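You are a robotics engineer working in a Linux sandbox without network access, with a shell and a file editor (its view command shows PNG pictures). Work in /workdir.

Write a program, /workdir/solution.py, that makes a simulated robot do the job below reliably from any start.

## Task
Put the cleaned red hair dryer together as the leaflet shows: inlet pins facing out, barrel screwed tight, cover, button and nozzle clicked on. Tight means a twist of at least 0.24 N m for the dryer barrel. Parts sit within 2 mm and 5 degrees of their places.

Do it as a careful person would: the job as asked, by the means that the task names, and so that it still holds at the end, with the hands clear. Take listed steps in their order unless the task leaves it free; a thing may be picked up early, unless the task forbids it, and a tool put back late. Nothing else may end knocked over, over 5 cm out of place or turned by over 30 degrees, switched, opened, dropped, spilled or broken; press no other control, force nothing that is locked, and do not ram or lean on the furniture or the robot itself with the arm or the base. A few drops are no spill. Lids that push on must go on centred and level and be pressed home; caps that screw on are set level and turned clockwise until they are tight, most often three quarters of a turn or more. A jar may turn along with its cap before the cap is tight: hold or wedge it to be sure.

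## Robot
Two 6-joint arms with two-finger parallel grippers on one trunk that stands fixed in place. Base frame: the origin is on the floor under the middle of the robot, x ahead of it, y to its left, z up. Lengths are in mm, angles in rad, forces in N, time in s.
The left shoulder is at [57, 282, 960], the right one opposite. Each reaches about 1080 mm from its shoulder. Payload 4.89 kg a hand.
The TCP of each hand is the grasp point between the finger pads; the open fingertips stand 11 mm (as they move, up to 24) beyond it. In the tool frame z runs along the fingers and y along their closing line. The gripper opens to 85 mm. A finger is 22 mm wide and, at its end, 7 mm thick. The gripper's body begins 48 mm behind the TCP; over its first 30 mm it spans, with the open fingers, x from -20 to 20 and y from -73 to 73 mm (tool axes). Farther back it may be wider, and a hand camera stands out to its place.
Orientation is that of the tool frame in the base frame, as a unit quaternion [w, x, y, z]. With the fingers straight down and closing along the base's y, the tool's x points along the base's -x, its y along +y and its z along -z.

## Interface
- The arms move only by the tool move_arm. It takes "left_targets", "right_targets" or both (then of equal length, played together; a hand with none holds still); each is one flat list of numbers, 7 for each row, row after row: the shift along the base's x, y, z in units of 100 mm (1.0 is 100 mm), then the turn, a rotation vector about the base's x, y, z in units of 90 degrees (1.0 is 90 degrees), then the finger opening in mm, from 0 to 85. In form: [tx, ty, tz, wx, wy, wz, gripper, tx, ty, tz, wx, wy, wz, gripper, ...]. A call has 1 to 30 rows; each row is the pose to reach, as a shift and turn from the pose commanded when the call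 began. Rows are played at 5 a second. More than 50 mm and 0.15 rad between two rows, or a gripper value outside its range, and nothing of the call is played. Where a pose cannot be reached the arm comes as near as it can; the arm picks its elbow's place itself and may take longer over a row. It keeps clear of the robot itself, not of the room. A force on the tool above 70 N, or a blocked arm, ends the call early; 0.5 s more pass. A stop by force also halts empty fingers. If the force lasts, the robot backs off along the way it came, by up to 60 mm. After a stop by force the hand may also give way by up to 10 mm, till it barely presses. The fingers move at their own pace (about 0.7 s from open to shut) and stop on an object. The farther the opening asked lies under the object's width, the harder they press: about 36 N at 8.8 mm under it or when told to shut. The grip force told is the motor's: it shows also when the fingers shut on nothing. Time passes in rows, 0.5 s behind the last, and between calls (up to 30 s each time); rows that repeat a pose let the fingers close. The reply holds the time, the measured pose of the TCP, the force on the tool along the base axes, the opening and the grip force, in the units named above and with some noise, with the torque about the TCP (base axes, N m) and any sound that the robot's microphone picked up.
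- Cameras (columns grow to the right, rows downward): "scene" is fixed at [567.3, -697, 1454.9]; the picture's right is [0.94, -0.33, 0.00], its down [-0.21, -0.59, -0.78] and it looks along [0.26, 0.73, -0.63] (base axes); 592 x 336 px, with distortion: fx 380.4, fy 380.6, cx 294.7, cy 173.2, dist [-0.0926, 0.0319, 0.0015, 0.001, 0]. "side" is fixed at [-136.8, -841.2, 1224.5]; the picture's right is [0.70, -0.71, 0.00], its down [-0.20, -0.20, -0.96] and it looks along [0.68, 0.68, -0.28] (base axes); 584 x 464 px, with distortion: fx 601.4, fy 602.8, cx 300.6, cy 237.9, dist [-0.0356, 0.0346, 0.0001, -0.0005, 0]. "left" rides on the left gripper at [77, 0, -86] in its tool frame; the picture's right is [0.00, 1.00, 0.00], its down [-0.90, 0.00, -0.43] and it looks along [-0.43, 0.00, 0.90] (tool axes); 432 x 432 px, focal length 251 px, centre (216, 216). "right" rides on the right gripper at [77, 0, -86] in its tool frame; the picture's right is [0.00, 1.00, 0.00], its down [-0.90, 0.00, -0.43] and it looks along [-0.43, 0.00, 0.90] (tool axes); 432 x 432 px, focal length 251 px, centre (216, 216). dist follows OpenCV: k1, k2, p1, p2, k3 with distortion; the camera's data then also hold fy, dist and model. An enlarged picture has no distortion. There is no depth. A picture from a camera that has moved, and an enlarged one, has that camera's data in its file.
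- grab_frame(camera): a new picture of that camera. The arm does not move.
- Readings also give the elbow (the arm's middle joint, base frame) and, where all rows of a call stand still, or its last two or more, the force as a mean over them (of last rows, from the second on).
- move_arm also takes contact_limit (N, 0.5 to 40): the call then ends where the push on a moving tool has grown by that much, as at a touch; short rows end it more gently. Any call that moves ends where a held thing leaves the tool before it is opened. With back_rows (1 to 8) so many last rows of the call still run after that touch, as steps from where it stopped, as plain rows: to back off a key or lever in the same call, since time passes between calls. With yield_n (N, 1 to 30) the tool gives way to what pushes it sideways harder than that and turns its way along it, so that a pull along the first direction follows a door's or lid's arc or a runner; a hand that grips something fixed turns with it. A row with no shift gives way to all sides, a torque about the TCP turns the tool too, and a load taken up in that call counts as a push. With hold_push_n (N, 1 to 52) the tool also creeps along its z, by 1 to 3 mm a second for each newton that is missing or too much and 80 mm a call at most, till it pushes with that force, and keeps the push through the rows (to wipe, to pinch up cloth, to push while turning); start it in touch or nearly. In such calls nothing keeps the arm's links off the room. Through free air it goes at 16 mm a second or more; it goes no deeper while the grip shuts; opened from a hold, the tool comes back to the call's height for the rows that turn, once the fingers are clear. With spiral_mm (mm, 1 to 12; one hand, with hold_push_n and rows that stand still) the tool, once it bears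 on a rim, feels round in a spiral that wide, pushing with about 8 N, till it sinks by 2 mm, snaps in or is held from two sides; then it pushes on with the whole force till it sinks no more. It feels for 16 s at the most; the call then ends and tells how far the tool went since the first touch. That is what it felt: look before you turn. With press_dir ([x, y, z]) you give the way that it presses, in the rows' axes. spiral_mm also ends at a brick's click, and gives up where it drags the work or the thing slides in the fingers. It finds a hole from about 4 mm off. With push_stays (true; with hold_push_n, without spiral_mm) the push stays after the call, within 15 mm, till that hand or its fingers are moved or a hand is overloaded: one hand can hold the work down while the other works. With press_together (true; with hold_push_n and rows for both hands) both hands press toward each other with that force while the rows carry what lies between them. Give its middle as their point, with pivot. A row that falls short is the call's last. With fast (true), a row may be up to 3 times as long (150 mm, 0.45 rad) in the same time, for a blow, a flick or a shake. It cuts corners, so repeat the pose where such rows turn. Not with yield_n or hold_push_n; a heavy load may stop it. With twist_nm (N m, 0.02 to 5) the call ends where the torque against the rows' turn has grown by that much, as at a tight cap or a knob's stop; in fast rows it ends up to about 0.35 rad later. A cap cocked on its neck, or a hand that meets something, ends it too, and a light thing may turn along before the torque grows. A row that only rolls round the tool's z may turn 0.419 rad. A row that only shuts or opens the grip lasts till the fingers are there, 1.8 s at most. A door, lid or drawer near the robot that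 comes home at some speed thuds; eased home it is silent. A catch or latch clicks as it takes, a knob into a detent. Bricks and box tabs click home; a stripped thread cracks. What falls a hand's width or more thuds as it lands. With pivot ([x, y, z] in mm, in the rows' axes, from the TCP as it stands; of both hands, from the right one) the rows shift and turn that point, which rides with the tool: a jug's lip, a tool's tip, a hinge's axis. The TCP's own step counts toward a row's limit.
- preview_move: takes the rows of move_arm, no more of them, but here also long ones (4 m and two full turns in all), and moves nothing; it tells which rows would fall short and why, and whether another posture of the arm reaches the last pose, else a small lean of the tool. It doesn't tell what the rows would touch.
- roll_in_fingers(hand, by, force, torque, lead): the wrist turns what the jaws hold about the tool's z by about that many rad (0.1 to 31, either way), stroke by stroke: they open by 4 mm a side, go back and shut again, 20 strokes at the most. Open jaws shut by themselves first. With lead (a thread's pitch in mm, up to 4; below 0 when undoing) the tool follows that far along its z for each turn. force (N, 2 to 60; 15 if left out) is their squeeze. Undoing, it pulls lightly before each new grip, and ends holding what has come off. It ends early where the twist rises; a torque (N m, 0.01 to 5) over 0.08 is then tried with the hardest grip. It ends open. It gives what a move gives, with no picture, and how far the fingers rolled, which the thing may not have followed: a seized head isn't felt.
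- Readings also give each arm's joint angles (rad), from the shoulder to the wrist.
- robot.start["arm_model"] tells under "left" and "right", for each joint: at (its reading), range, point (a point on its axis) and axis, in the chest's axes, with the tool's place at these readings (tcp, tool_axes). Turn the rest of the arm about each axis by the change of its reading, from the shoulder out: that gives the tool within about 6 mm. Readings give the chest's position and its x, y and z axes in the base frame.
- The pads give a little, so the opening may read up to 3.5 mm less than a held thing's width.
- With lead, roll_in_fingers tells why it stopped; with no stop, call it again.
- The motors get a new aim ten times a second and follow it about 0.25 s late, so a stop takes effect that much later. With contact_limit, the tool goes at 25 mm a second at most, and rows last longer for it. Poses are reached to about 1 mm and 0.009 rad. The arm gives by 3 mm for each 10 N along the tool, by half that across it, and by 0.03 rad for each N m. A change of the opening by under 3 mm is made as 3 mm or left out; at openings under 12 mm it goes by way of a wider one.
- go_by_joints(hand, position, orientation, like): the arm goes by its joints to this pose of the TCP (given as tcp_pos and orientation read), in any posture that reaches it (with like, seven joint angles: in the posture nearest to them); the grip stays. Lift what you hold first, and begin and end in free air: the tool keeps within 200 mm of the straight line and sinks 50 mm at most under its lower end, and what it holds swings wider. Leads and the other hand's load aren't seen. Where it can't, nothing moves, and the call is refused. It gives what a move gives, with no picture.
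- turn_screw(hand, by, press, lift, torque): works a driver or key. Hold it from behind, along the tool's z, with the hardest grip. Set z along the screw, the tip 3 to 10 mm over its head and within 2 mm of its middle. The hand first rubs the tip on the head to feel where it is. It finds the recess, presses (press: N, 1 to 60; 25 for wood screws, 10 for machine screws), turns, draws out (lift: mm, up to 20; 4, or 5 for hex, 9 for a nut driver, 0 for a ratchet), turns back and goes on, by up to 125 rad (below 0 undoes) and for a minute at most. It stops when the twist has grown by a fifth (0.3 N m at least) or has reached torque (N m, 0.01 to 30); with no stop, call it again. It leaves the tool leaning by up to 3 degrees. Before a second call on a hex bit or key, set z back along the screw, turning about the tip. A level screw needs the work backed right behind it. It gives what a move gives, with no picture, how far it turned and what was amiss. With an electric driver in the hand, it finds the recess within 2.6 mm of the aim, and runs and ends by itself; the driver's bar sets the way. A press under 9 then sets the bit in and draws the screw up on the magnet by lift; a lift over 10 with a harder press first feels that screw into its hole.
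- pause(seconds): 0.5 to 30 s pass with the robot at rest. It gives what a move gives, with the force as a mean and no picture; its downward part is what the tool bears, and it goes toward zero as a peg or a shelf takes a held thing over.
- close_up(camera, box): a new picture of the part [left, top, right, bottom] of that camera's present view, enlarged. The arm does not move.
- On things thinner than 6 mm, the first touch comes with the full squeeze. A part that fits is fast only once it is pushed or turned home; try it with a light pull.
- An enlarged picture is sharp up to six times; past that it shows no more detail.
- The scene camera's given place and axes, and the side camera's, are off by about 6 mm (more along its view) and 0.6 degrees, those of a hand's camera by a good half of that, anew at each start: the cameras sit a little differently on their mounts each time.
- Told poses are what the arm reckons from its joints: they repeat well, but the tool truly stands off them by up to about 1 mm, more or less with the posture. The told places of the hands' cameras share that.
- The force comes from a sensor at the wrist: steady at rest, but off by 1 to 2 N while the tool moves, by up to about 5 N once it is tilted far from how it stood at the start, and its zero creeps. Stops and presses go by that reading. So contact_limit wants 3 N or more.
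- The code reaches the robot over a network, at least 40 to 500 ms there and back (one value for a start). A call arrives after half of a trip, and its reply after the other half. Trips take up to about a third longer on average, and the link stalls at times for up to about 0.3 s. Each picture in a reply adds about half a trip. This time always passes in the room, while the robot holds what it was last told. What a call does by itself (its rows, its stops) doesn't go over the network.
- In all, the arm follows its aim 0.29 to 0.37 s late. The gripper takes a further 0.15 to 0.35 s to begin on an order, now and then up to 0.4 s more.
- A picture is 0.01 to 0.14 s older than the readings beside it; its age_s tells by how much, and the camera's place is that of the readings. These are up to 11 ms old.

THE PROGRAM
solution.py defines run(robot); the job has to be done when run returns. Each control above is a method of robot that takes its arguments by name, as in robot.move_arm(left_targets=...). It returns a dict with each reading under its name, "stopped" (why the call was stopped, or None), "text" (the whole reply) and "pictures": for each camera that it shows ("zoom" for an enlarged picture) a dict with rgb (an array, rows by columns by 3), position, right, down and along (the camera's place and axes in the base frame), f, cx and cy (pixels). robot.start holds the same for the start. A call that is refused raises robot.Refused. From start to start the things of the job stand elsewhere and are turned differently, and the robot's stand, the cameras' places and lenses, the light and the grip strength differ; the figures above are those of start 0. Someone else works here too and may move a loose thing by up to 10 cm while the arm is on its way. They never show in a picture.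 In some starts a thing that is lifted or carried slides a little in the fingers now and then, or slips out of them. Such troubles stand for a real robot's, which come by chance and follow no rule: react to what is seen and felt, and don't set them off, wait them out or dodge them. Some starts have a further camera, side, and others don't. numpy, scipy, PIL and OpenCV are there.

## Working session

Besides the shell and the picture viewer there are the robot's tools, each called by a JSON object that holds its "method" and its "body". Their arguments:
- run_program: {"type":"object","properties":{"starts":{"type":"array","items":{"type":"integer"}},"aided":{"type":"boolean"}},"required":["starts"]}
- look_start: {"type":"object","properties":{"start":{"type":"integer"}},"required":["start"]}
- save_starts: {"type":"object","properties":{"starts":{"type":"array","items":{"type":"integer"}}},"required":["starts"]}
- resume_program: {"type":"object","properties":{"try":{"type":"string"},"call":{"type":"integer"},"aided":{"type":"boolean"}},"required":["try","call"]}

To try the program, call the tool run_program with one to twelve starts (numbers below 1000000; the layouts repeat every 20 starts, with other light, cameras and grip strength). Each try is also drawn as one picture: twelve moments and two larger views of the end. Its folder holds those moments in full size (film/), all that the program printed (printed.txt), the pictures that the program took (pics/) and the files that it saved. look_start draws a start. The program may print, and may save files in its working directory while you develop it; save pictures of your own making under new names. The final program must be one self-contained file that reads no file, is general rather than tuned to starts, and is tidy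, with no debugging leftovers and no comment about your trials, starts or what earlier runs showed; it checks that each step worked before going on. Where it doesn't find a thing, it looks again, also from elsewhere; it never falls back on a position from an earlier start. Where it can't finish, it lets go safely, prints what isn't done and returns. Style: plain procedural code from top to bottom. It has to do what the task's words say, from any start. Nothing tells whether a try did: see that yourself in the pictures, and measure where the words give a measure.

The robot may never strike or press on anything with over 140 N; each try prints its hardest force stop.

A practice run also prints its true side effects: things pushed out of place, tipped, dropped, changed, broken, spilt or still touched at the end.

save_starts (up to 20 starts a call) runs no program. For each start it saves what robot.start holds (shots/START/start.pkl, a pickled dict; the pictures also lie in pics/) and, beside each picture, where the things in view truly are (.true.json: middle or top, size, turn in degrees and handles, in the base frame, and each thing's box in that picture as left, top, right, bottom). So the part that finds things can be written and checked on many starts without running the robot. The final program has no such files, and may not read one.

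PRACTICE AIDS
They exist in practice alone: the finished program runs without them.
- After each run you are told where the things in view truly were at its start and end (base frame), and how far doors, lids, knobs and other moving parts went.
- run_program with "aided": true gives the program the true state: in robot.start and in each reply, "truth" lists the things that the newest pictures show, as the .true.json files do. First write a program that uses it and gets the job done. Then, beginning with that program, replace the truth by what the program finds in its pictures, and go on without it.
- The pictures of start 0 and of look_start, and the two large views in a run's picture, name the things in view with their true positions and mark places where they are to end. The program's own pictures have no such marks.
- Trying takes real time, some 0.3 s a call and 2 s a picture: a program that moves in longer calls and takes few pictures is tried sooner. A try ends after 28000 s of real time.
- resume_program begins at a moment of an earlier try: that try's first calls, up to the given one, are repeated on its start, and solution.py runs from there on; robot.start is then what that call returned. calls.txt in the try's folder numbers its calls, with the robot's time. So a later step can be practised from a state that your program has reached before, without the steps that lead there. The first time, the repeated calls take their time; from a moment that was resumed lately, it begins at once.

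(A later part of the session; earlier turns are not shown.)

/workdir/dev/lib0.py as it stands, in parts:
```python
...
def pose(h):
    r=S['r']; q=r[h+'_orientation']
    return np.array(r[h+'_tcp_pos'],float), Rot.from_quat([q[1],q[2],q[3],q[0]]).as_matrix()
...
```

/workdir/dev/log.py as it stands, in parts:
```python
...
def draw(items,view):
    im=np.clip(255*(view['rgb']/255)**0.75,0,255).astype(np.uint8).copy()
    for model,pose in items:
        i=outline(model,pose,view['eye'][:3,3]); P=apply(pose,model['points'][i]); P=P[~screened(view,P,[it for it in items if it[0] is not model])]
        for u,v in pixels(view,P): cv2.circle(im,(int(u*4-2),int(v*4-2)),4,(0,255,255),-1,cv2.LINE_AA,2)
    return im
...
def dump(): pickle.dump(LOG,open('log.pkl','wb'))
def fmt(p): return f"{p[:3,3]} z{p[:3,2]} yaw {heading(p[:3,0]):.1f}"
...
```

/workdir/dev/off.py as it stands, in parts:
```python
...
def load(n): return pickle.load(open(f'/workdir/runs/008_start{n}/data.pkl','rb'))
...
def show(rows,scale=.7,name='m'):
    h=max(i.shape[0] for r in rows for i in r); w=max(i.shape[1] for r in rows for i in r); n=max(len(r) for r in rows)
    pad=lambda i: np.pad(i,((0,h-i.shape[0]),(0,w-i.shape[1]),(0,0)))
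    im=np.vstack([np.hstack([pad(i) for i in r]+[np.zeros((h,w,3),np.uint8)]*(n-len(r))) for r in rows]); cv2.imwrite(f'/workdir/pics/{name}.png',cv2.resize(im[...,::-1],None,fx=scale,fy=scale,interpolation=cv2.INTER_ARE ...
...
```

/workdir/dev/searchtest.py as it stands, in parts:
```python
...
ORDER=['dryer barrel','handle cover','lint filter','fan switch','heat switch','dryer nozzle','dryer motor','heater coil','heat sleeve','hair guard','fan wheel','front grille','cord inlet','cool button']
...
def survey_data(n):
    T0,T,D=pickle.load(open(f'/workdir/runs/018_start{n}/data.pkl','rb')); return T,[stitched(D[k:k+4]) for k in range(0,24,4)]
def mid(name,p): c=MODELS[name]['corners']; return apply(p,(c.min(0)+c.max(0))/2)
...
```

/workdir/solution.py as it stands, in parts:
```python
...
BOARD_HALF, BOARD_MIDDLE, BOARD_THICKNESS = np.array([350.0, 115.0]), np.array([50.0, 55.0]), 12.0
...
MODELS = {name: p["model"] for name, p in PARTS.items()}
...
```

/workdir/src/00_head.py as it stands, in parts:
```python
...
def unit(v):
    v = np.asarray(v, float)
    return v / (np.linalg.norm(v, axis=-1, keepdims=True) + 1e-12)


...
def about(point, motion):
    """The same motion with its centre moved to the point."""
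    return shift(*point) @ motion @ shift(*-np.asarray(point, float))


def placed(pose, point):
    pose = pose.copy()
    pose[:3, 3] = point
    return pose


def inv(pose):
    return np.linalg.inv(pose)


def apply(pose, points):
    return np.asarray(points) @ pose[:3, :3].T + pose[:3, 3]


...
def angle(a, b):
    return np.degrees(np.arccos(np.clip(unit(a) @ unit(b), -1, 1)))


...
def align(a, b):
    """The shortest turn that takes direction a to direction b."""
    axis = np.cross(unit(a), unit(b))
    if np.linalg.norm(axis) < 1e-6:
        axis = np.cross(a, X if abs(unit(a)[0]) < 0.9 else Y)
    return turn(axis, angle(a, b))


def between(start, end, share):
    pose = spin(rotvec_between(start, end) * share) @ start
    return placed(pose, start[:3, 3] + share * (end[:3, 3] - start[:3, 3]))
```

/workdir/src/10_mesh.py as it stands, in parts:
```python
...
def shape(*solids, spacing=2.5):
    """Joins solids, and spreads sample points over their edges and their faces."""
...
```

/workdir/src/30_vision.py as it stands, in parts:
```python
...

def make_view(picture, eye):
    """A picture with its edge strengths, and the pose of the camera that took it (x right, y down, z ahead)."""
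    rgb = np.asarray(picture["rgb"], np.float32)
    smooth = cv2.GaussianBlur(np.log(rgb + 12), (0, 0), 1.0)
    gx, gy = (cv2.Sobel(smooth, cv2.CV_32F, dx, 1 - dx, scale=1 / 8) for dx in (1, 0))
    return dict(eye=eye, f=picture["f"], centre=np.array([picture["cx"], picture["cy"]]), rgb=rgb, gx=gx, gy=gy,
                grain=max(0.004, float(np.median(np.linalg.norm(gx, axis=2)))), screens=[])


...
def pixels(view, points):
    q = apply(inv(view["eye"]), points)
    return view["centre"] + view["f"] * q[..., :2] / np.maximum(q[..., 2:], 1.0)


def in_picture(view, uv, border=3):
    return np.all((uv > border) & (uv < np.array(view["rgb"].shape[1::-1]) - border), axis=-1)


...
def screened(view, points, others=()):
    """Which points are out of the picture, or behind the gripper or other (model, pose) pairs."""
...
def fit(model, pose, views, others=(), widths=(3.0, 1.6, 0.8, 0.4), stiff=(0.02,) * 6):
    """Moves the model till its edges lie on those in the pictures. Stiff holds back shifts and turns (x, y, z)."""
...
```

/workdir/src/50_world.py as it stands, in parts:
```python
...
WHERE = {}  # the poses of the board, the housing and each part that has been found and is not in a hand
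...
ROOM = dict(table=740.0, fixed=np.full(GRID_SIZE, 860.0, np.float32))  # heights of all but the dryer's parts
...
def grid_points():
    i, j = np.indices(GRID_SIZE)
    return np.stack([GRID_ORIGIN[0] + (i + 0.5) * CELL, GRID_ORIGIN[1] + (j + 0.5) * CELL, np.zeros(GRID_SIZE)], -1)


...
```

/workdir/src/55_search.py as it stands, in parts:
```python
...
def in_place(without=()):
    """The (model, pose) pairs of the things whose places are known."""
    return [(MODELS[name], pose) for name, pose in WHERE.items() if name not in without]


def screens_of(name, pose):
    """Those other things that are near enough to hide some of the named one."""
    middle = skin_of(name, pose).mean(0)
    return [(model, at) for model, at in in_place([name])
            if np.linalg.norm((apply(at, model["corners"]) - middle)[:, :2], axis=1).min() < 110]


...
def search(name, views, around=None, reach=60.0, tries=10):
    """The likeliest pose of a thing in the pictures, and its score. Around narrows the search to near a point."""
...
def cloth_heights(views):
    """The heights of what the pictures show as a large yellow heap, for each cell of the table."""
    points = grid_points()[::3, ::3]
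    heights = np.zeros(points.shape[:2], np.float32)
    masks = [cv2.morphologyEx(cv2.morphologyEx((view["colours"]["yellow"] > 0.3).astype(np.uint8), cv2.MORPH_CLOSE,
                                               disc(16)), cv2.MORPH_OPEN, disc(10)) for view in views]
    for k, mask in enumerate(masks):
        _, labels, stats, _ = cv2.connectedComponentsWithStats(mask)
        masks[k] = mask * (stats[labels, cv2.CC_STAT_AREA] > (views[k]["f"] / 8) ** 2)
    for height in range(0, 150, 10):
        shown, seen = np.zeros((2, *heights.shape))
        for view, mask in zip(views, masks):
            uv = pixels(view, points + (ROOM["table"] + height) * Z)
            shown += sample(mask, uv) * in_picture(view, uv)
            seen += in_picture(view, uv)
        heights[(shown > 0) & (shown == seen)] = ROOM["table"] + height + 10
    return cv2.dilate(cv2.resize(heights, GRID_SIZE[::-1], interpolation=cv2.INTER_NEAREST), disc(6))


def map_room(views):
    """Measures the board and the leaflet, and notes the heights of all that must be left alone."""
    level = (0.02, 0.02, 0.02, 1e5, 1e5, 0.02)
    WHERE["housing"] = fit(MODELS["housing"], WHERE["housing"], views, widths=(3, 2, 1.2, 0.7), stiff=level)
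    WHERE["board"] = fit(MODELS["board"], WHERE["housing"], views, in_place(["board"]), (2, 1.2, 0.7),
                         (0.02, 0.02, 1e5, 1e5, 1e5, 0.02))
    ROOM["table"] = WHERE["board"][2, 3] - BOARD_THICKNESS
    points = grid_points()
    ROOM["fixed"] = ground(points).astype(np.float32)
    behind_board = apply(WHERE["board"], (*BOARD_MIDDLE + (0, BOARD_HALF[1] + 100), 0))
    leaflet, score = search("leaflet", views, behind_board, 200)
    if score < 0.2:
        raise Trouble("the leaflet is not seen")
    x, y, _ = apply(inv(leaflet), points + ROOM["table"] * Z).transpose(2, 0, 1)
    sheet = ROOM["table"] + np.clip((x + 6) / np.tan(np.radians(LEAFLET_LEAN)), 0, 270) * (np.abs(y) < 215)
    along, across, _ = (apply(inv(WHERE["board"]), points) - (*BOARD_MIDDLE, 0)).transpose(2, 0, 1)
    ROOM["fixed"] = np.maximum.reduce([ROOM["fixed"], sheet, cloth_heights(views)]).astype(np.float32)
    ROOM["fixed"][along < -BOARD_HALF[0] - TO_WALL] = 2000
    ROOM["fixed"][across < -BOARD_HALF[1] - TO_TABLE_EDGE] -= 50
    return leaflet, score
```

```bash
cd /workdir && cat dev/searchtest.py dev/off.py dev/log.py dev/aid.py dev/e7.py dev/e6.py dev/mk.sh
```

```text
exec(open('/workdir/dev/off.py').read())
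ORDER=['dryer barrel','handle cover','lint filter','fan switch','heat switch','dryer nozzle','dryer motor','heater coil','heat sleeve','hair guard','fan wheel','front grille','cord inlet','cool button']
def stitched(Q):
    c=Q[0]['centre']; im=np.zeros((836,836,3),np.float32)
    for q in Q:
        M=np.c_[np.eye(2),c-q['centre']]; w=cv2.warpAffine(q['rgb'].astype(np.float32),M,(836,836)); m=cv2.warpAffine(np.ones((432,432),np.float32),M,(836,836))>.999; im[m]=w[m]
    return cook(dict(Q[0],rgb=im))
def survey_data(n):
    T0,T,D=pickle.load(open(f'/workdir/runs/018_start{n}/data.pkl','rb')); return T,[stitched(D[k:k+4]) for k in range(0,24,4)]
def mid(name,p): c=MODELS[name]['corners']; return apply(p,(c.min(0)+c.max(0))/2)
if __name__=='__main__':
  for n in [int(a) for a in sys.argv[1:]]:
    T,V=survey_data(n); WHERE.clear(); ROOM['table']=740.
    t0=time.time(); WHERE['housing'],sc=search('housing',V[:1]); s=f'{n}: housing {sc:.2f}'
    L,sc=map_room(V); s+=f" {WHERE['housing'][:3,3]} board {fmt(WHERE['board'])} leaflet {L[:3,3]} {sc:.2f} {time.time()-t0:.0f}s\n   "
    for name in ORDER:
        p,sc=search(name,V)
        if p is None: s+=f' | {name.split()[1]} NONE'; continue
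        e,a=np.linalg.norm(mid(name,p)-T[name]['centre']),angle(p[:3,2],Z)-T[name]['tilt']; WHERE[name]=p
        s+=f' | {name.split()[1]} {sc:.2f}'+(f' **e{e:.0f} a{a:.0f} t{T[name]["tilt"]}' if e>3 or abs(a)>10 else '')
    print(s,f'{time.time()-t0:.0f}s',flush=True)
    pickle.dump((dict(WHERE),dict(ROOM),L),open(f'/tmp/found{n}.pkl','wb'))
# offline helpers
import pickle,glob,time,sys
for f in sorted(glob.glob('/workdir/src/*.py')): exec(open(f).read())
np.set_printoptions(precision=2,suppress=True,linewidth=170)
EYES=pickle.load(open('/workdir/dev/eyes.pkl','rb'))
def cook(r,n=None):
    if 'eye' in r:
        v=make_view(dict(rgb=r['rgb'],f=r['f'],cx=r['centre'][0],cy=r['centre'][1]),r['eye']); v['screens']=[(gripper_shape(round(r['width'])),r['tool'])]
    else:
        v=make_view(dict(rgb=r['rgb'],f=r['f'],cx=r['centre'][0],cy=r['centre'][1]),r['tool']@EYES[n,r['hand']][0]); v['screens']=[(gripper_shape(round(r['width'])),r['tool'])]
    v['tool'],v['width']=r['tool'],r['width']
    return v
def load(n): return pickle.load(open(f'/workdir/runs/008_start{n}/data.pkl','rb'))
STARTS=[3,5,6,7,11,12,14,15,18,19]
def draw(items,view,gamma=.75,occl=False):
    im=np.clip(255*(view['rgb']/255)**gamma,0,255).astype(np.uint8).copy()
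    for model,pose in items:
        i=outline(model,pose,view['eye'][:3,3]); P=apply(pose,model['points'][i])
        if occl: P=P[~screened(view,P,[it for it in items if it[0] is not model])]
        for u,v in pixels(view,P): cv2.circle(im,(int(u*4-2),int(v*4-2)),4,(0,255,255),-1,cv2.LINE_AA,2)
    return im
def show(rows,scale=.7,name='m'):
    h=max(i.shape[0] for r in rows for i in r); w=max(i.shape[1] for r in rows for i in r); n=max(len(r) for r in rows)
    pad=lambda i: np.pad(i,((0,h-i.shape[0]),(0,w-i.shape[1]),(0,0)))
    im=np.vstack([np.hstack([pad(i) for i in r]+[np.zeros((h,w,3),np.uint8)]*(n-len(r))) for r in rows]); cv2.imwrite(f'/workdir/pics/{name}.png',cv2.resize(im[...,::-1],None,fx=scale,fy=scale,interpolation=cv2.INTER_AREA))
def fmt(p): return f"{p[:3,3]} z{p[:3,2]} yaw {heading(p[:3,0]):.1f}"

# ---- dev logging
import pickle
np.set_printoptions(precision=2,suppress=True,linewidth=150)
LOG=[]
_photograph=photograph
def photograph(hand,box):
    v=_photograph(hand,box); v['tool'],v['width'],v['hand']=tool_pose(hand),float(reading(hand,'width')),hand
    return v
def raw(v): return {k:(x.astype(np.uint8) if k=='rgb' else x) for k,x in v.items() if k not in ('gx','gy','screens')}
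def draw(items,view):
    im=np.clip(255*(view['rgb']/255)**0.75,0,255).astype(np.uint8).copy()
    for model,pose in items:
        i=outline(model,pose,view['eye'][:3,3]); P=apply(pose,model['points'][i]); P=P[~screened(view,P,[it for it in items if it[0] is not model])]
        for u,v in pixels(view,P): cv2.circle(im,(int(u*4-2),int(v*4-2)),4,(0,255,255),-1,cv2.LINE_AA,2)
    return im
def snap(tag,items,view):
    cv2.imwrite(f'o{len(LOG):03d}_{tag.replace(" ","_")}.png',draw(items,view)[...,::-1]); LOG.append((tag,raw(view),dict(WHERE),dict(HELD)))
def dump(): pickle.dump(LOG,open('log.pkl','wb'))
def fmt(p): return f"{p[:3,3]} z{p[:3,2]} yaw {heading(p[:3,0]):.1f}"
def extra_text(r): return ' | '.join(r['text'].split('chest axes')[1].split('\n')[1:])[:230]

CALLS=[0]; _act=act
def act(control,**a):
    r=_act(control,**a); CALLS[0]+=1
    return r
STATE=('WHERE','HELD','AIM','OPENING','EYE','ROOM','ASSEMBLED')
def checkpoint(tag):
    print('CHECKPOINT',CALLS[0],tag); pickle.dump({k:globals()[k] for k in STATE},open(f'ck{CALLS[0]}.pkl','wb'))
def restore(robot,path):
    LINK.update(robot=robot,reading=dict(robot.start))
    for k,v in pickle.load(open(path,'rb')).items():
        globals()[k].clear(); (globals()[k].update if isinstance(v,dict) else globals()[k].extend)(v)

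TRUE={}
def upd():
    for t in LINK['reading']['truth']:
        m=t['name']
        if m in PARTS and m in WHERE and m not in ASSEMBLED and np.linalg.norm(t['centre']-apply(WHERE[m],[0,0,t['size'][2]/2]))>8:
            print('MOVED',m,t['centre']); WHERE[m]=shift(*t['centre'])@turn(Z,t['yaw'])@shift(z=-t['size'][2]/2)
        TRUE[m]=t
def refine(name):
    seen,views=[],[]; hand='left' if WHERE[name][1,3]>0 else 'right'
    for k in range(2):
        tool,ray=viewpoint(hand,skin_of(name),seen,[name]); seen.append(ray); travel(hand,tool,85); upd(); views.append(picture_of(hand,skin_of(name),20))
    t=TRUE[name]; p=PARTS[name]; m=MODELS[name]; c=np.array([0,0,t['size'][2]/2]); vs=views
    if t['tilt']<2: G=[turn(Z,t['yaw']+a) for a in ((0,) if p['folds'] or not p['repeat'] else (0,13,26,39))]
    elif t['tilt']<45: G=[turn(turn(Z,a)[:3,0],t['tilt'])@turn(Z,t['yaw']+b) for a in range(0,360,30) for b in ((0,) if p['folds'] or not p['repeat'] else (0,17,34))]
    else: G=[turn(Z,a)@turn(ax,t['tilt']) for a in range(0,360,15) for ax in ((Y,) if not p['folds'] else (X,Y))]
    G=[shift(*t['centre'])@g@shift(*-c) for g in G]
    G=sorted(G,key=lambda g:-agreement(m,g,vs,width=1.5))[:5]
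    F=[fit(m,g,vs) for g in G]; sc=[agreement(m,f,vs) for f in F]; WHERE[name]=F[int(np.argmax(sc))]
    print(name,'refined',fmt(WHERE[name]),round(max(sc),2))
    return views
def setup(robot):
    LINK.update(robot=robot,reading=dict(robot.start))
    for h in HANDS: AIM[h]=tool_pose(h); OPENING[h]=85
    upd()
    for h,y in (('left',300),('right',-250),('right',-100)):
        travel(h,placed(turn(Y,-10)@DOWN,(720,y,1060)),85); calibrate(h); act('grab_frame',camera=h); upd()
    T=TRUE; c=T['dryer housing']['centre']; by=c[1]+14; WHERE['board']=WHERE['housing']=shift(c[0],c[1]+63.7,752)@turn(Z,-90)
    g=grid_points(); ROOM['fixed'][:]=ground(g); ROOM['fixed'][g[...,0]>1080]=1000; ROOM['fixed'][(g[...,1]<by-470)&(g[...,0]>740)&(g[...,0]<965)]=850; ROOM['fixed'][g[...,1]>by+560]=2000; ROOM['fixed'][g[...,0]<590]=700
    for n in PARTS:
        t=T[n]; WHERE[n]=shift(*t['centre'])@turn(Z,t['yaw'])@shift(z=-t['size'][2]/2)
    seen,vs=[],[]
    for k in range(2):
        tool,ray=viewpoint('left',skin_of('housing'),seen,['housing']); seen.append(ray); travel('left',tool); vs.append(picture_of('left',skin_of('housing')))
    WHERE['housing']=fit(MODELS['housing'],WHERE['housing'],vs,stiff=(.02,.02,.02,1e5,1e5,.02)); print('housing',fmt(WHERE['housing']))
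    d=WHERE['housing'][2,3]-752; ROOM['table']+=d; ROOM['fixed']+=d

def run(robot):
    LINK.update(robot=robot,reading=dict(robot.start))
    for h in HANDS: AIM[h]=tool_pose(h); OPENING[h]=85
    T={t['name']:t for t in robot.start['truth']}
    def upd(): T.update({t['name']:t for t in LINK['reading']['truth']})
    travel('left',over_table(100),85); calibrate('left')
    sv=overview('left',over_table(100)); act('grab_frame',camera='scene'); upd(); by=T['dryer housing']['centre'][1]+14
    for y in (by+190,by+350): sv+=overview('left',over_table(y))
    travel('right',over_table(by-130),85); calibrate('right')
    for y in (by-130,by-290,by-450): sv+=overview('right',over_table(y))
    T0=dict(T); act('grab_frame',camera='scene'); upd()
    pickle.dump((T0,T,[raw(v) for v in sv]),open('data.pkl','wb'))

def zat(hand): return (inv(WHERE['housing']) @ tool_pose(hand) @ HELD[hand][1])[:3,3]
def tipz(hand): return tool_pose(hand)[2,3]-tip_length(float(reading(hand,'width')))-WHERE['housing'][2,3]
def ft(hand,r): return f"{reading(hand,'ft_force')} {reading(hand,'wrist_torque')} w{reading(hand,'width')} {r.get('heard')} {(r['stopped'] or '')[:60]}"
def fit_in(hand):
    name, width = HELD[hand][0], float(reading(hand, "width"))
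    rise = rise_over_seat(name, seat_poses(name)[0])
    _, k = choose_seat(hand, name, HELD[hand][1], width, rise, relief(ASSEMBLED))
    def goal(height):
        return shift(z=height) @ seat_poses(name)[k] @ inv(HELD[hand][1])
    travel(hand, next(pose for pose in (goal(rise + 20) @ shift(x=-d) for d in (40, 25, 10, 0)) if posture(hand, pose)))
    measure_held(hand)
    measure_housing(hand)
    follow(hand, line(AIM[hand], goal(rise + 12), 15) + line(goal(rise + 12), goal(rise + 4), 4))
    low = 9 if name=='lint filter' else -12
    short = feel_way(hand, goal(low))
    print('  AT', zat(hand), ft(hand,LINK['reading']))
    if name == "dryer barrel":
        for i in range(3):
            reply = act('roll_in_fingers', hand=hand, by=8, force=30, torque=.35, lead=3); AIM[hand] = tool_pose(hand); OPENING[hand] = float(reading(hand, 'width'))
            print('  barrel', zat(hand), extra_text(reply)); act('grab_frame',camera=hand); upd(); print(TRUE[name])
            print(ft(hand,reply)); print(reply['stopped'])
            if reply['stopped']: break
    else:
        r=play(hand,line(AIM[hand],goal(low),2),contact_limit=40 if name=='dryer nozzle' else 25)
        print('  PUSH', zat(hand), ft(hand,r))
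    if name in ('lint filter','hair guard','fan wheel'):
        n,pose=HELD.pop(hand); WHERE[name]=tool_pose(hand)@pose; top=skin_of(name)[:,2].max()
        set_fingers(hand,21); withdraw(hand,top+5-(tool_pose(hand)[2,3]-24.5)); set_fingers(hand,8); print('   fingers',reading(hand,'width'))
        feel_way(hand,shift(z=-12)@AIM[hand],2); H=MODELS[name]['corners'][:,2].max(); print('   touch',tipz(hand)-H)
        for F in (25,):
            r=play(hand,[AIM[hand]]*10,hold_push_n=F); print('   press',tipz(hand)-H,ft(hand,r))
        withdraw(hand,5);feel_way(hand,shift(z=-12)@AIM[hand],2); print('   touch',tipz(hand)-H)
        WHERE[name]=placed(WHERE[name],WHERE['housing'][:3,3]+(tipz(hand)-H)*Z)
        withdraw(hand,70)
    else: let_go(hand)
    ASSEMBLED.append(name)
def run(robot):
  try:
    setup(robot)
    for n in list(PARTS)[11:]:
        for attempt in range(4):
          try:
            checkpoint(n); views=refine(n); plan=plan_next(n)
            if plan['name']!=n: views=refine(plan['name']); plan=plan_standing(plan['name'])
            take(plan,views); h=plan['hand']
            if plan['rest'] is not None: stand_down(h,plan['rest']); continue
            fit_in(h)
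            v=picture_of(h,skin_of(n),20); snap('done '+n,[(MODELS[n],WHERE[n])],v); upd(); print('  TRUTH',[(m[-5:],TRUE[m]['foot_top_z'][0]-752,TRUE[m]['yaw']) for m in ASSEMBLED[1:]])
            break
          except Trouble as e:
            print('TROUBLE',e)
            for h in list(HELD): m,pose=HELD.pop(h); WHERE[m]=settled(MODELS[m],tool_pose(h)@pose); set_fingers(h,85); withdraw(h)
            act('grab_frame',camera='scene'); upd()
    for h in HANDS: travel(h,parked(h))
  finally: dump()
#!/bin/bash
cd /workdir; cat "$@" > solution.py; python3 -m py_compile solution.py
```

```bash
cd /workdir && cat > /tmp/v1.py <<'EOF'
exec(open('/workdir/dev/searchtest.py').read().split("if __name__")[0])
rows=[]
for n in (101,113):
    T,V=survey_data(n); W,R,L=pickle.load(open(f'/tmp/found{n}.pkl','rb'))
    rows.append([draw([(MODELS['housing'],W['housing']),(MODELS['board'],W['board']),(MODELS['leaflet'],L)],v) for v in (V[0],V[2],V[4])])
show(rows,.62)
EOF
python3 /tmp/v1.py
```

```text
(no output)
```

View /workdir/pics/m.png

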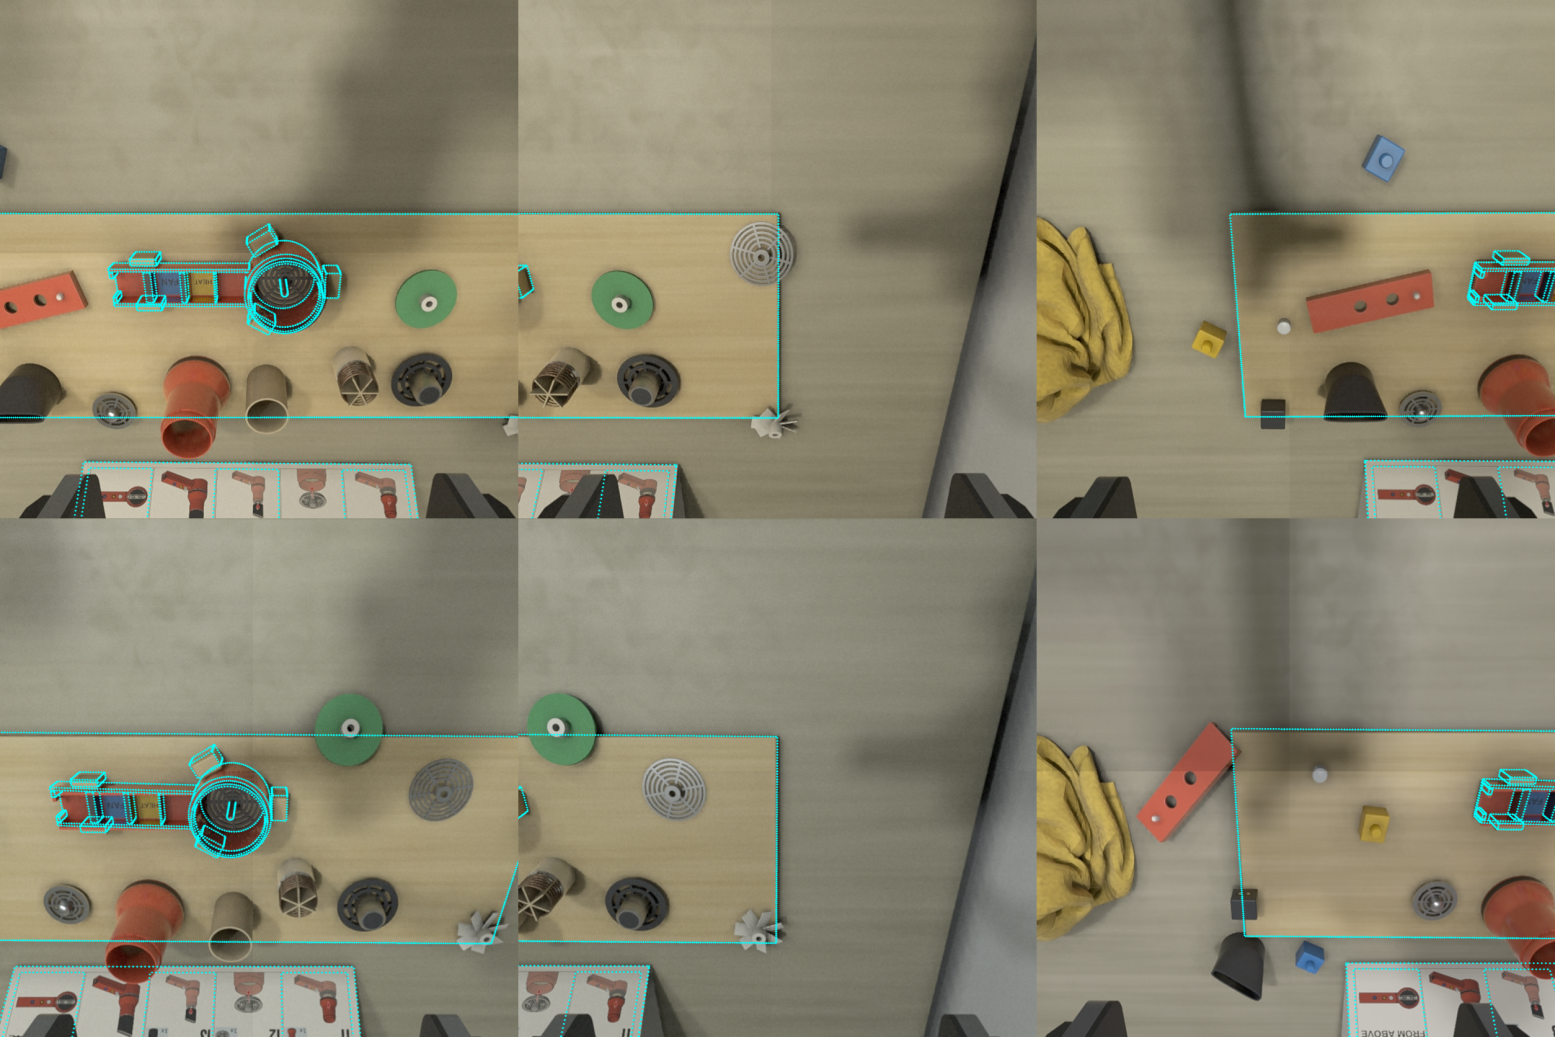

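```bash
cd /workdir && python3 - <<'EOF'
import re
s=open('src/55_search.py').read()
old=s[s.index("def map_room(views):"):s.index("    points = grid_points()\n    ROOM[\"fixed\"] = ground")]
new='''def map_room(views):
    """Measures the board and the leaflet, and notes the heights of all that must be left alone."""
    board, housing = MODELS["board"], in_place(["board"])
    WHERE["board"] = WHERE["housing"]
    for _ in range(2):
        WHERE["board"] = levelled(fit(board, WHERE["board"], views, housing, (3, 2, 1.2, 0.7), FLAT))
    for view in views:  # from so far off, each picture is a little out of line with the others
        view["eye"] = WHERE["board"] @ inv(fit(board, WHERE["board"], [view], housing, (3, 2, 1), FLAT)) @ view["eye"]
'''
s=s.replace(old,new)
open('src/55_search.py','w').write(s)
s=open('src/30_vision.py').read()
s=s.replace('''def make_view(picture, eye):''','''LEVEL, FLAT = (0.02, 0.02, 0.02, 1e6, 1e6, 0.02), (0.02, 0.02, 1e6, 1e6, 1e6, 0.02)  # what a fit may not change


def make_view(picture, eye):''')
open('src/30_vision.py','w').write(s)
s=open('src/00_head.py').read()
s=s.replace('''def between(start''','''def levelled(pose):
    """The pose with its small tilt taken out."""
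    return about(pose[:3, 3], align(pose[:3, 2], Z)) @ pose


def between(start''')
open('src/00_head.py','w').write(s)
EOF
cat > dev/surveytruth.py <<'EOF'
exec(open('/workdir/dev/searchtest.py').read().split("if __name__")[0])
for n in [int(a) for a in sys.argv[1:]]:
    T,V=survey_data(n); WHERE.clear(); ROOM['table']=740.
    h,sc=search('housing',V[:1]); h=placed(levelled(h),(*h[:2,3],751.6)); WHERE['housing']=levelled(fit(MODELS['housing'],h,V,widths=(3,2,1.2,.7),stiff=FLAT))
    L,sc=map_room(V); s=f"{n} {WHERE['housing'][:3,3]} board {fmt(WHERE['board'])} leaflet {L[:3,3]} {sc:.2f}\n"
    for name in ORDER:
        p,sc=search(name,V,np.array(T[name]['centre']),40)
        e,a=np.linalg.norm(mid(name,p)-T[name]['centre']),angle(p[:3,2],Z)-T[name]['tilt']; WHERE[name]=p
        s+=f' | {name.split()[1]} {sc:.2f}'+(f' **e{e:.0f} a{a:.0f} t{T[name]["tilt"]}' if e>3 or abs(a)>10 else '')
    print(s,flush=True); pickle.dump((dict(WHERE),dict(ROOM),L,[v['eye'] for v in V]),open(f'/tmp/true{n}.pkl','wb'))
EOF
(OMP_NUM_THREADS=1 python3 dev/surveytruth.py 100 101 102 104 105 > /tmp/a.txt 2>&1 & OMP_NUM_THREADS=1 python3 dev/surveytruth.py 107 108 113 115 118 > /tmp/b.txt 2>&1; wait); cat /tmp/a.txt /tmp/b.txt
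```

```text
100 [789.48 174.88 751.6 ] board [788.91 176.22 751.61] z[-0.  0.  1.] yaw -89.9 leaflet [999.05  61.29 744.89] 0.63
 | barrel 0.49 | cover 0.73 | filter 0.66 **e3 a0 t0 | switch 0.47 | switch 0.62 | nozzle 0.60 | motor 0.52 | coil 0.42 | sleeve 0.74 **e4 a0 t0 | guard 0.56 **e5 a1 t0 | wheel 0.52 **e4 a2 t15 | grille 0.60 | inlet 0.65 **e1 a91 t0 | button 0.59 **e2 a10 t0
101 [789.48 124.9  751.6 ] board [788.57 124.47 751.59] z[-0. -0.  1.] yaw -89.9 leaflet [1034.37   84.52  744.33] 0.66
 | barrel 0.47 | cover 0.65 | filter 0.64 | switch 0.37 **e7 a1 t0 | switch 0.52 | nozzle 0.52 | motor 0.51 | coil 0.37 | sleeve 0.65 | guard 0.59 | wheel 0.48 | grille 0.51 | inlet 0.53 **e2 a88 t0 | button 0.48
102 [789.59  74.38 751.6 ] board [788.27  74.6  751.58] z[-0. -0.  1.] yaw -90.2 leaflet [1040.17   70.45  746.04] 0.59
 | barrel 0.42 | cover 0.67 | filter 0.55 | switch 0.56 | switch 0.62 | nozzle 0.60 | motor 0.46 | coil 0.30 | sleeve 0.60 **e3 a0 t0 | guard 0.40 | wheel 0.43 | grille 0.53 | inlet 0.68 | button 0.48
104 [789.01 124.97 751.6 ] board [787.63 125.35 751.59] z[-0. -0.  1.] yaw -89.9 leaflet [1035.28   17.41  744.43] 0.66
 | barrel 0.49 **e3 a0 t0 | cover 0.62 | filter 0.72 | switch 0.54 | switch 0.56 | nozzle 0.57 | motor 0.59 | coil 0.51 | sleeve 0.69 **e3 a0 t0 | guard 0.61 **e3 a2 t0 | wheel 0.50 | grille 0.56 | inlet 0.66 | button 0.44 **e4 a-62 t88
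105 [789.07 124.77 751.6 ] board [787.3  127.05 751.61] z[-0.  0.  1.] yaw -89.9 leaflet [1031.42  115.74  744.57] 0.70
 | barrel 0.50 **e3 a0 t98 | cover 0.44 | filter 0.69 | switch 0.53 | switch 0.56 | nozzle 0.68 | motor 0.56 | coil 0.45 | sleeve 0.73 **e3 a0 t0 | guard 0.64 **e4 a4 t17 | wheel 0.55 **e3 a0 t18 | grille 0.57 | inlet 0.68 | button 0.58
107 [789.    74.82 751.6 ] board [787.76  76.35 751.6 ] z[-0. -0.  1.] yaw -90.1 leaflet [1025.13  127.35  744.81] 0.65
 | barrel 0.52 **e3 a1 t98 | cover 0.64 | filter 0.64 | switch 0.49 | switch 0.44 | nozzle 0.64 | motor 0.54 | coil 0.47 | sleeve 0.72 | guard 0.51 | wheel 0.59 | grille 0.56 | inlet 0.72 | button 0.41
108 [788.43 174.95 751.6 ] board [786.64 175.29 751.61] z[-0.  0.  1.] yaw -90.0 leaflet [1034.2   118.65  743.61] 0.71
 | barrel 0.49 | cover 0.69 | filter 0.11 | switch 0.49 | switch 0.61 | nozzle 0.72 | motor 0.57 | coil 0.50 | sleeve 0.71 **e4 a0 t0 | guard 0.67 | wheel 0.63 | grille 0.59 | inlet 0.66 | button 0.59
113 [788.42  75.08 751.6 ] board [786.81  75.02 751.59] z[-0. -0.  1.] yaw -90.3 leaflet [998.26   6.27 745.62] 0.62
 | barrel 0.48 **e3 a1 t0 | cover 0.56 **e6 a-1 t21 | filter 0.68 | switch 0.60 **e4 a2 t0 | switch 0.59 **e4 a1 t0 | nozzle 0.60 **e4 a0 t0 | motor 0.54 | coil 0.46 | sleeve 0.70 **e4 a0 t0 | guard 0.50 | wheel 0.51 | grille 0.57 | inlet 0.63 **e4 a2 t0 | button 0.54
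115 [789.16  74.65 751.6 ] board [787.5   75.25 751.58] z[-0. -0.  1.] yaw -90.0 leaflet [1029.42   62.64  745.  ] 0.71
 | barrel 0.51 **e3 a-0 t98 | cover 0.75 | filter 0.68 | switch 0.59 | switch 0.49 **e3 a2 t90 | nozzle 0.72 | motor 0.57 | coil 0.46 | sleeve 0.72 **e3 a0 t0 | guard 0.58 | wheel 0.63 | grille 0.58 | inlet 0.80 | button 0.58
118 [791.05 173.87 751.6 ] board [790.46 174.83 751.6 ] z[-0.  0.  1.] yaw -90.2 leaflet [1032.89  175.23  747.13] 0.63
 | barrel 0.53 | cover 0.60 | filter 0.73 | switch 0.57 | switch 0.35 | nozzle 0.57 | motor 0.57 | coil 0.47 | sleeve 0.74 | guard 0.69 | wheel 0.54 | grille 0.65 | inlet 0.59 **e1 a89 t0 | button 0.53
```

```bash
cd /workdir && cat > /tmp/cs.py <<'EOF'
exec(open('/workdir/dev/searchtest.py').read().split("if __name__")[0])
from collections import defaultdict
S=defaultdict(list)
for n in (100,101,102,104,105,107,108,113,115,118):
    T,V=survey_data(n); W,R,L,E=pickle.load(open(f'/tmp/true{n}.pkl','rb')); WHERE.clear(); WHERE.update(W); line_=[]
    for v,e in zip(V,E):
        v['eye']=e
        logs=np.log(cv2.GaussianBlur(v['rgb'],(0,0),1.)+8)
        grey=cv2.resize(v['rgb'].mean(2).astype(np.uint8),None,fx=.25,fy=.25,interpolation=cv2.INTER_AREA)
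        light=logs.mean(2)-np.log(cv2.resize(cv2.medianBlur(grey,71),logs.shape[1::-1]).astype(np.float32)+8)
        F=np.dstack([logs[...,0]-logs[...,1],logs[...,2]-logs[...,1],light])
        P=apply(W['board'],np.c_[np.random.uniform(-1,1,(2000,2))*BOARD_HALF+BOARD_MIDDLE,np.zeros(2000)]); uv=pixels(v,P); uv=uv[in_picture(v,uv)].astype(int)
        b=np.median(F[uv[:,1],uv[:,0]],0); a=np.median(F.reshape(-1,3),0); line_.append(f'b{b[:2]} all{a[:2]}')
        for name in ORDER:
            m=MODELS[name]; pts=apply(W[name],m['skin'][::5]+.3*m['skin_normals'][::5]); ok=~screened(v,pts,[(m,W[name])]+screens_of(name,W[name]))
            ok&=np.sum((m['skin_normals'][::5]@W[name][:3,:3].T)*unit(e[:3,3]-pts),1)>.3
            uv=pixels(v,pts[ok]).astype(int); f=F[uv[:,1],uv[:,0]]
            for c in np.unique(m['skin_colours'][::5][ok]):
                k=m['skin_colours'][::5][ok]==c
                if k.sum()>4: S[name,c].append(np.r_[np.median(f[k],0),b[:2],a[:2],n])
    print(n,line_[0],line_[2],line_[3],line_[5])
for (name,c),r in S.items():
    r=np.array(r); q=lambda x: np.percentile(x,[3,50,97]).round(2)
    print(f'{name:13s}{c:7s} u{q(r[:,0])} v{q(r[:,1])} L{q(r[:,2])}   wb u{q(r[:,0]-r[:,3])} v{q(r[:,1]-r[:,4])}')
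EOF
python3 /tmp/cs.py
```

```text
100 b[ 0.16 -0.34] all[ 0.08 -0.2 ] b[ 0.15 -0.34] all[ 0.07 -0.19] b[ 0.14 -0.33] all[ 0.06 -0.2 ] b[ 0.13 -0.33] all[ 0.06 -0.19]
101 b[ 0.14 -0.38] all[ 0.07 -0.24] b[ 0.13 -0.38] all[ 0.06 -0.23] b[ 0.14 -0.36] all[ 0.06 -0.23] b[ 0.13 -0.36] all[ 0.05 -0.23]
102 b[ 0.19 -0.38] all[ 0.11 -0.25] b[ 0.18 -0.38] all[ 0.1  -0.23] b[ 0.15 -0.39] all[ 0.07 -0.26] b[ 0.15 -0.38] all[ 0.07 -0.25]
104 b[ 0.1  -0.32] all[ 0.02 -0.18] b[ 0.09 -0.31] all[ 0.01 -0.17] b[ 0.13 -0.34] all[ 0.05 -0.2 ] b[ 0.13 -0.33] all[ 0.05 -0.19]
105 b[ 0.15 -0.33] all[ 0.07 -0.18] b[ 0.14 -0.32] all[ 0.07 -0.17] b[ 0.17 -0.33] all[ 0.09 -0.2 ] b[ 0.16 -0.34] all[ 0.09 -0.19]
107 b[ 0.12 -0.3 ] all[ 0.04 -0.17] b[ 0.12 -0.3 ] all[ 0.04 -0.15] b[ 0.15 -0.29] all[ 0.07 -0.16] b[ 0.14 -0.29] all[ 0.06 -0.16]
108 b[ 0.12 -0.3 ] all[ 0.04 -0.16] b[ 0.12 -0.29] all[ 0.03 -0.15] b[ 0.12 -0.29] all[ 0.05 -0.16] b[ 0.12 -0.29] all[ 0.04 -0.16]
113 b[ 0.1  -0.31] all[ 0.02 -0.17] b[ 0.09 -0.31] all[ 0.01 -0.16] b[ 0.12 -0.28] all[ 0.04 -0.14] b[ 0.11 -0.28] all[ 0.04 -0.14]
115 b[ 0.16 -0.32] all[ 0.07 -0.18] b[ 0.15 -0.32] all[ 0.07 -0.17] b[ 0.13 -0.32] all[ 0.05 -0.19] b[ 0.13 -0.33] all[ 0.05 -0.18]
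118 b[ 0.15 -0.32] all[ 0.07 -0.19] b[ 0.14 -0.32] all[ 0.06 -0.17] b[ 0.13 -0.3 ] all[ 0.05 -0.18] b[ 0.13 -0.31] all[ 0.05 -0.17]
dryer barrel red     u[0.68 0.76 0.83] v[-0.46 -0.35 -0.28] L[-0.66 -0.52 -0.26]   wb u[0.57 0.61 0.68] v[-0.07 -0.05  0.03]
lint filter  green   u[-0.53 -0.47 -0.43] v[-0.5  -0.44 -0.41] L[-0.41 -0.34 -0.27]   wb u[-0.63 -0.62 -0.6 ] v[-0.13 -0.12 -0.11]
lint filter  white   u[-0.01  0.04  0.08] v[-0.16 -0.09 -0.06] L[-0.61  0.34  0.45]   wb u[-0.11 -0.11 -0.1 ] v[0.19 0.24 0.25]
fan switch   blue    u[-0.43 -0.31 -0.18] v[0.13 0.27 0.35] L[-0.8  -0.54  0.08]   wb u[-0.56 -0.44 -0.31] v[0.46 0.6  0.66]
heat switch  yellow  u[0.2  0.23 0.29] v[-1.24 -1.05 -0.77] L[-0.77 -0.42  0.04]   wb u[0.06 0.09 0.14] v[-0.94 -0.71 -0.44]
dryer nozzle black   u[0.01 0.06 0.1 ] v[-0.29 -0.13 -0.04] L[-1.3  -1.1  -0.95]   wb u[-0.12 -0.08 -0.01] v[0.09 0.21 0.26]
dryer motor  black   u[-0.01  0.04  0.1 ] v[-0.16 -0.07 -0.03] L[-1.1  -1.01 -0.81]   wb u[-0.12 -0.1  -0.08] v[0.22 0.25 0.28]
dryer motor  grey    u[0.03 0.08 0.14] v[-0.29 -0.2  -0.16] L[-0.91 -0.79 -0.61]   wb u[-0.07 -0.05 -0.04] v[0.09 0.12 0.15]
heater coil  black   u[0.15 0.19 0.25] v[-0.35 -0.27 -0.24] L[-0.92 -0.72 -0.52]   wb u[0.04 0.06 0.08] v[0.01 0.04 0.07]
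heater coil  grey    u[0.07 0.12 0.16] v[-0.33 -0.25 -0.2 ] L[-0.26 -0.13  0.02]   wb u[-0.03 -0.02 -0.01] v[0.04 0.07 0.1 ]
heater coil  tan     u[0.09 0.14 0.2 ] v[-0.36 -0.28 -0.24] L[-0.91 -0.79 -0.64]   wb u[-0.01 -0.    0.02] v[0.02 0.04 0.06]
heat sleeve  tan     u[0.11 0.16 0.21] v[-0.4  -0.31 -0.27] L[-0.88 -0.52 -0.35]   wb u[0.01 0.02 0.04] v[-0.06  0.01  0.03]
front grille grey    u[0.01 0.05 0.08] v[-0.17 -0.1  -0.06] L[-0.54 -0.45 -0.24]   wb u[-0.1  -0.09 -0.07] v[0.2  0.22 0.24]
cord inlet   black   u[0.   0.06 0.12] v[-0.29 -0.16 -0.  ] L[-1.04 -0.91 -0.42]   wb u[-0.13 -0.07 -0.02] v[0.04 0.15 0.3 ]
hair guard   grey    u[-0.    0.03  0.11] v[-0.2  -0.1  -0.04] L[-0.44 -0.29 -0.03]   wb u[-0.13 -0.09 -0.07] v[0.16 0.22 0.27]
fan wheel    white   u[-0.01  0.05  0.08] v[-0.15 -0.09 -0.07] L[0.1  0.19 0.28]   wb u[-0.1  -0.1  -0.09] v[0.22 0.23 0.24]
handle cover red     u[0.57 0.8  0.87] v[-0.37 -0.29 -0.18] L[-0.82 -0.33 -0.1 ]   wb u[0.45 0.66 0.73] v[-0.06  0.03  0.16]
cool button  white   u[-0.01  0.02  0.05] v[-0.16 -0.06 -0.  ] L[-0.06  0.21  0.44]   wb u[-0.14 -0.12 -0.08] v[0.21 0.26 0.29]
```

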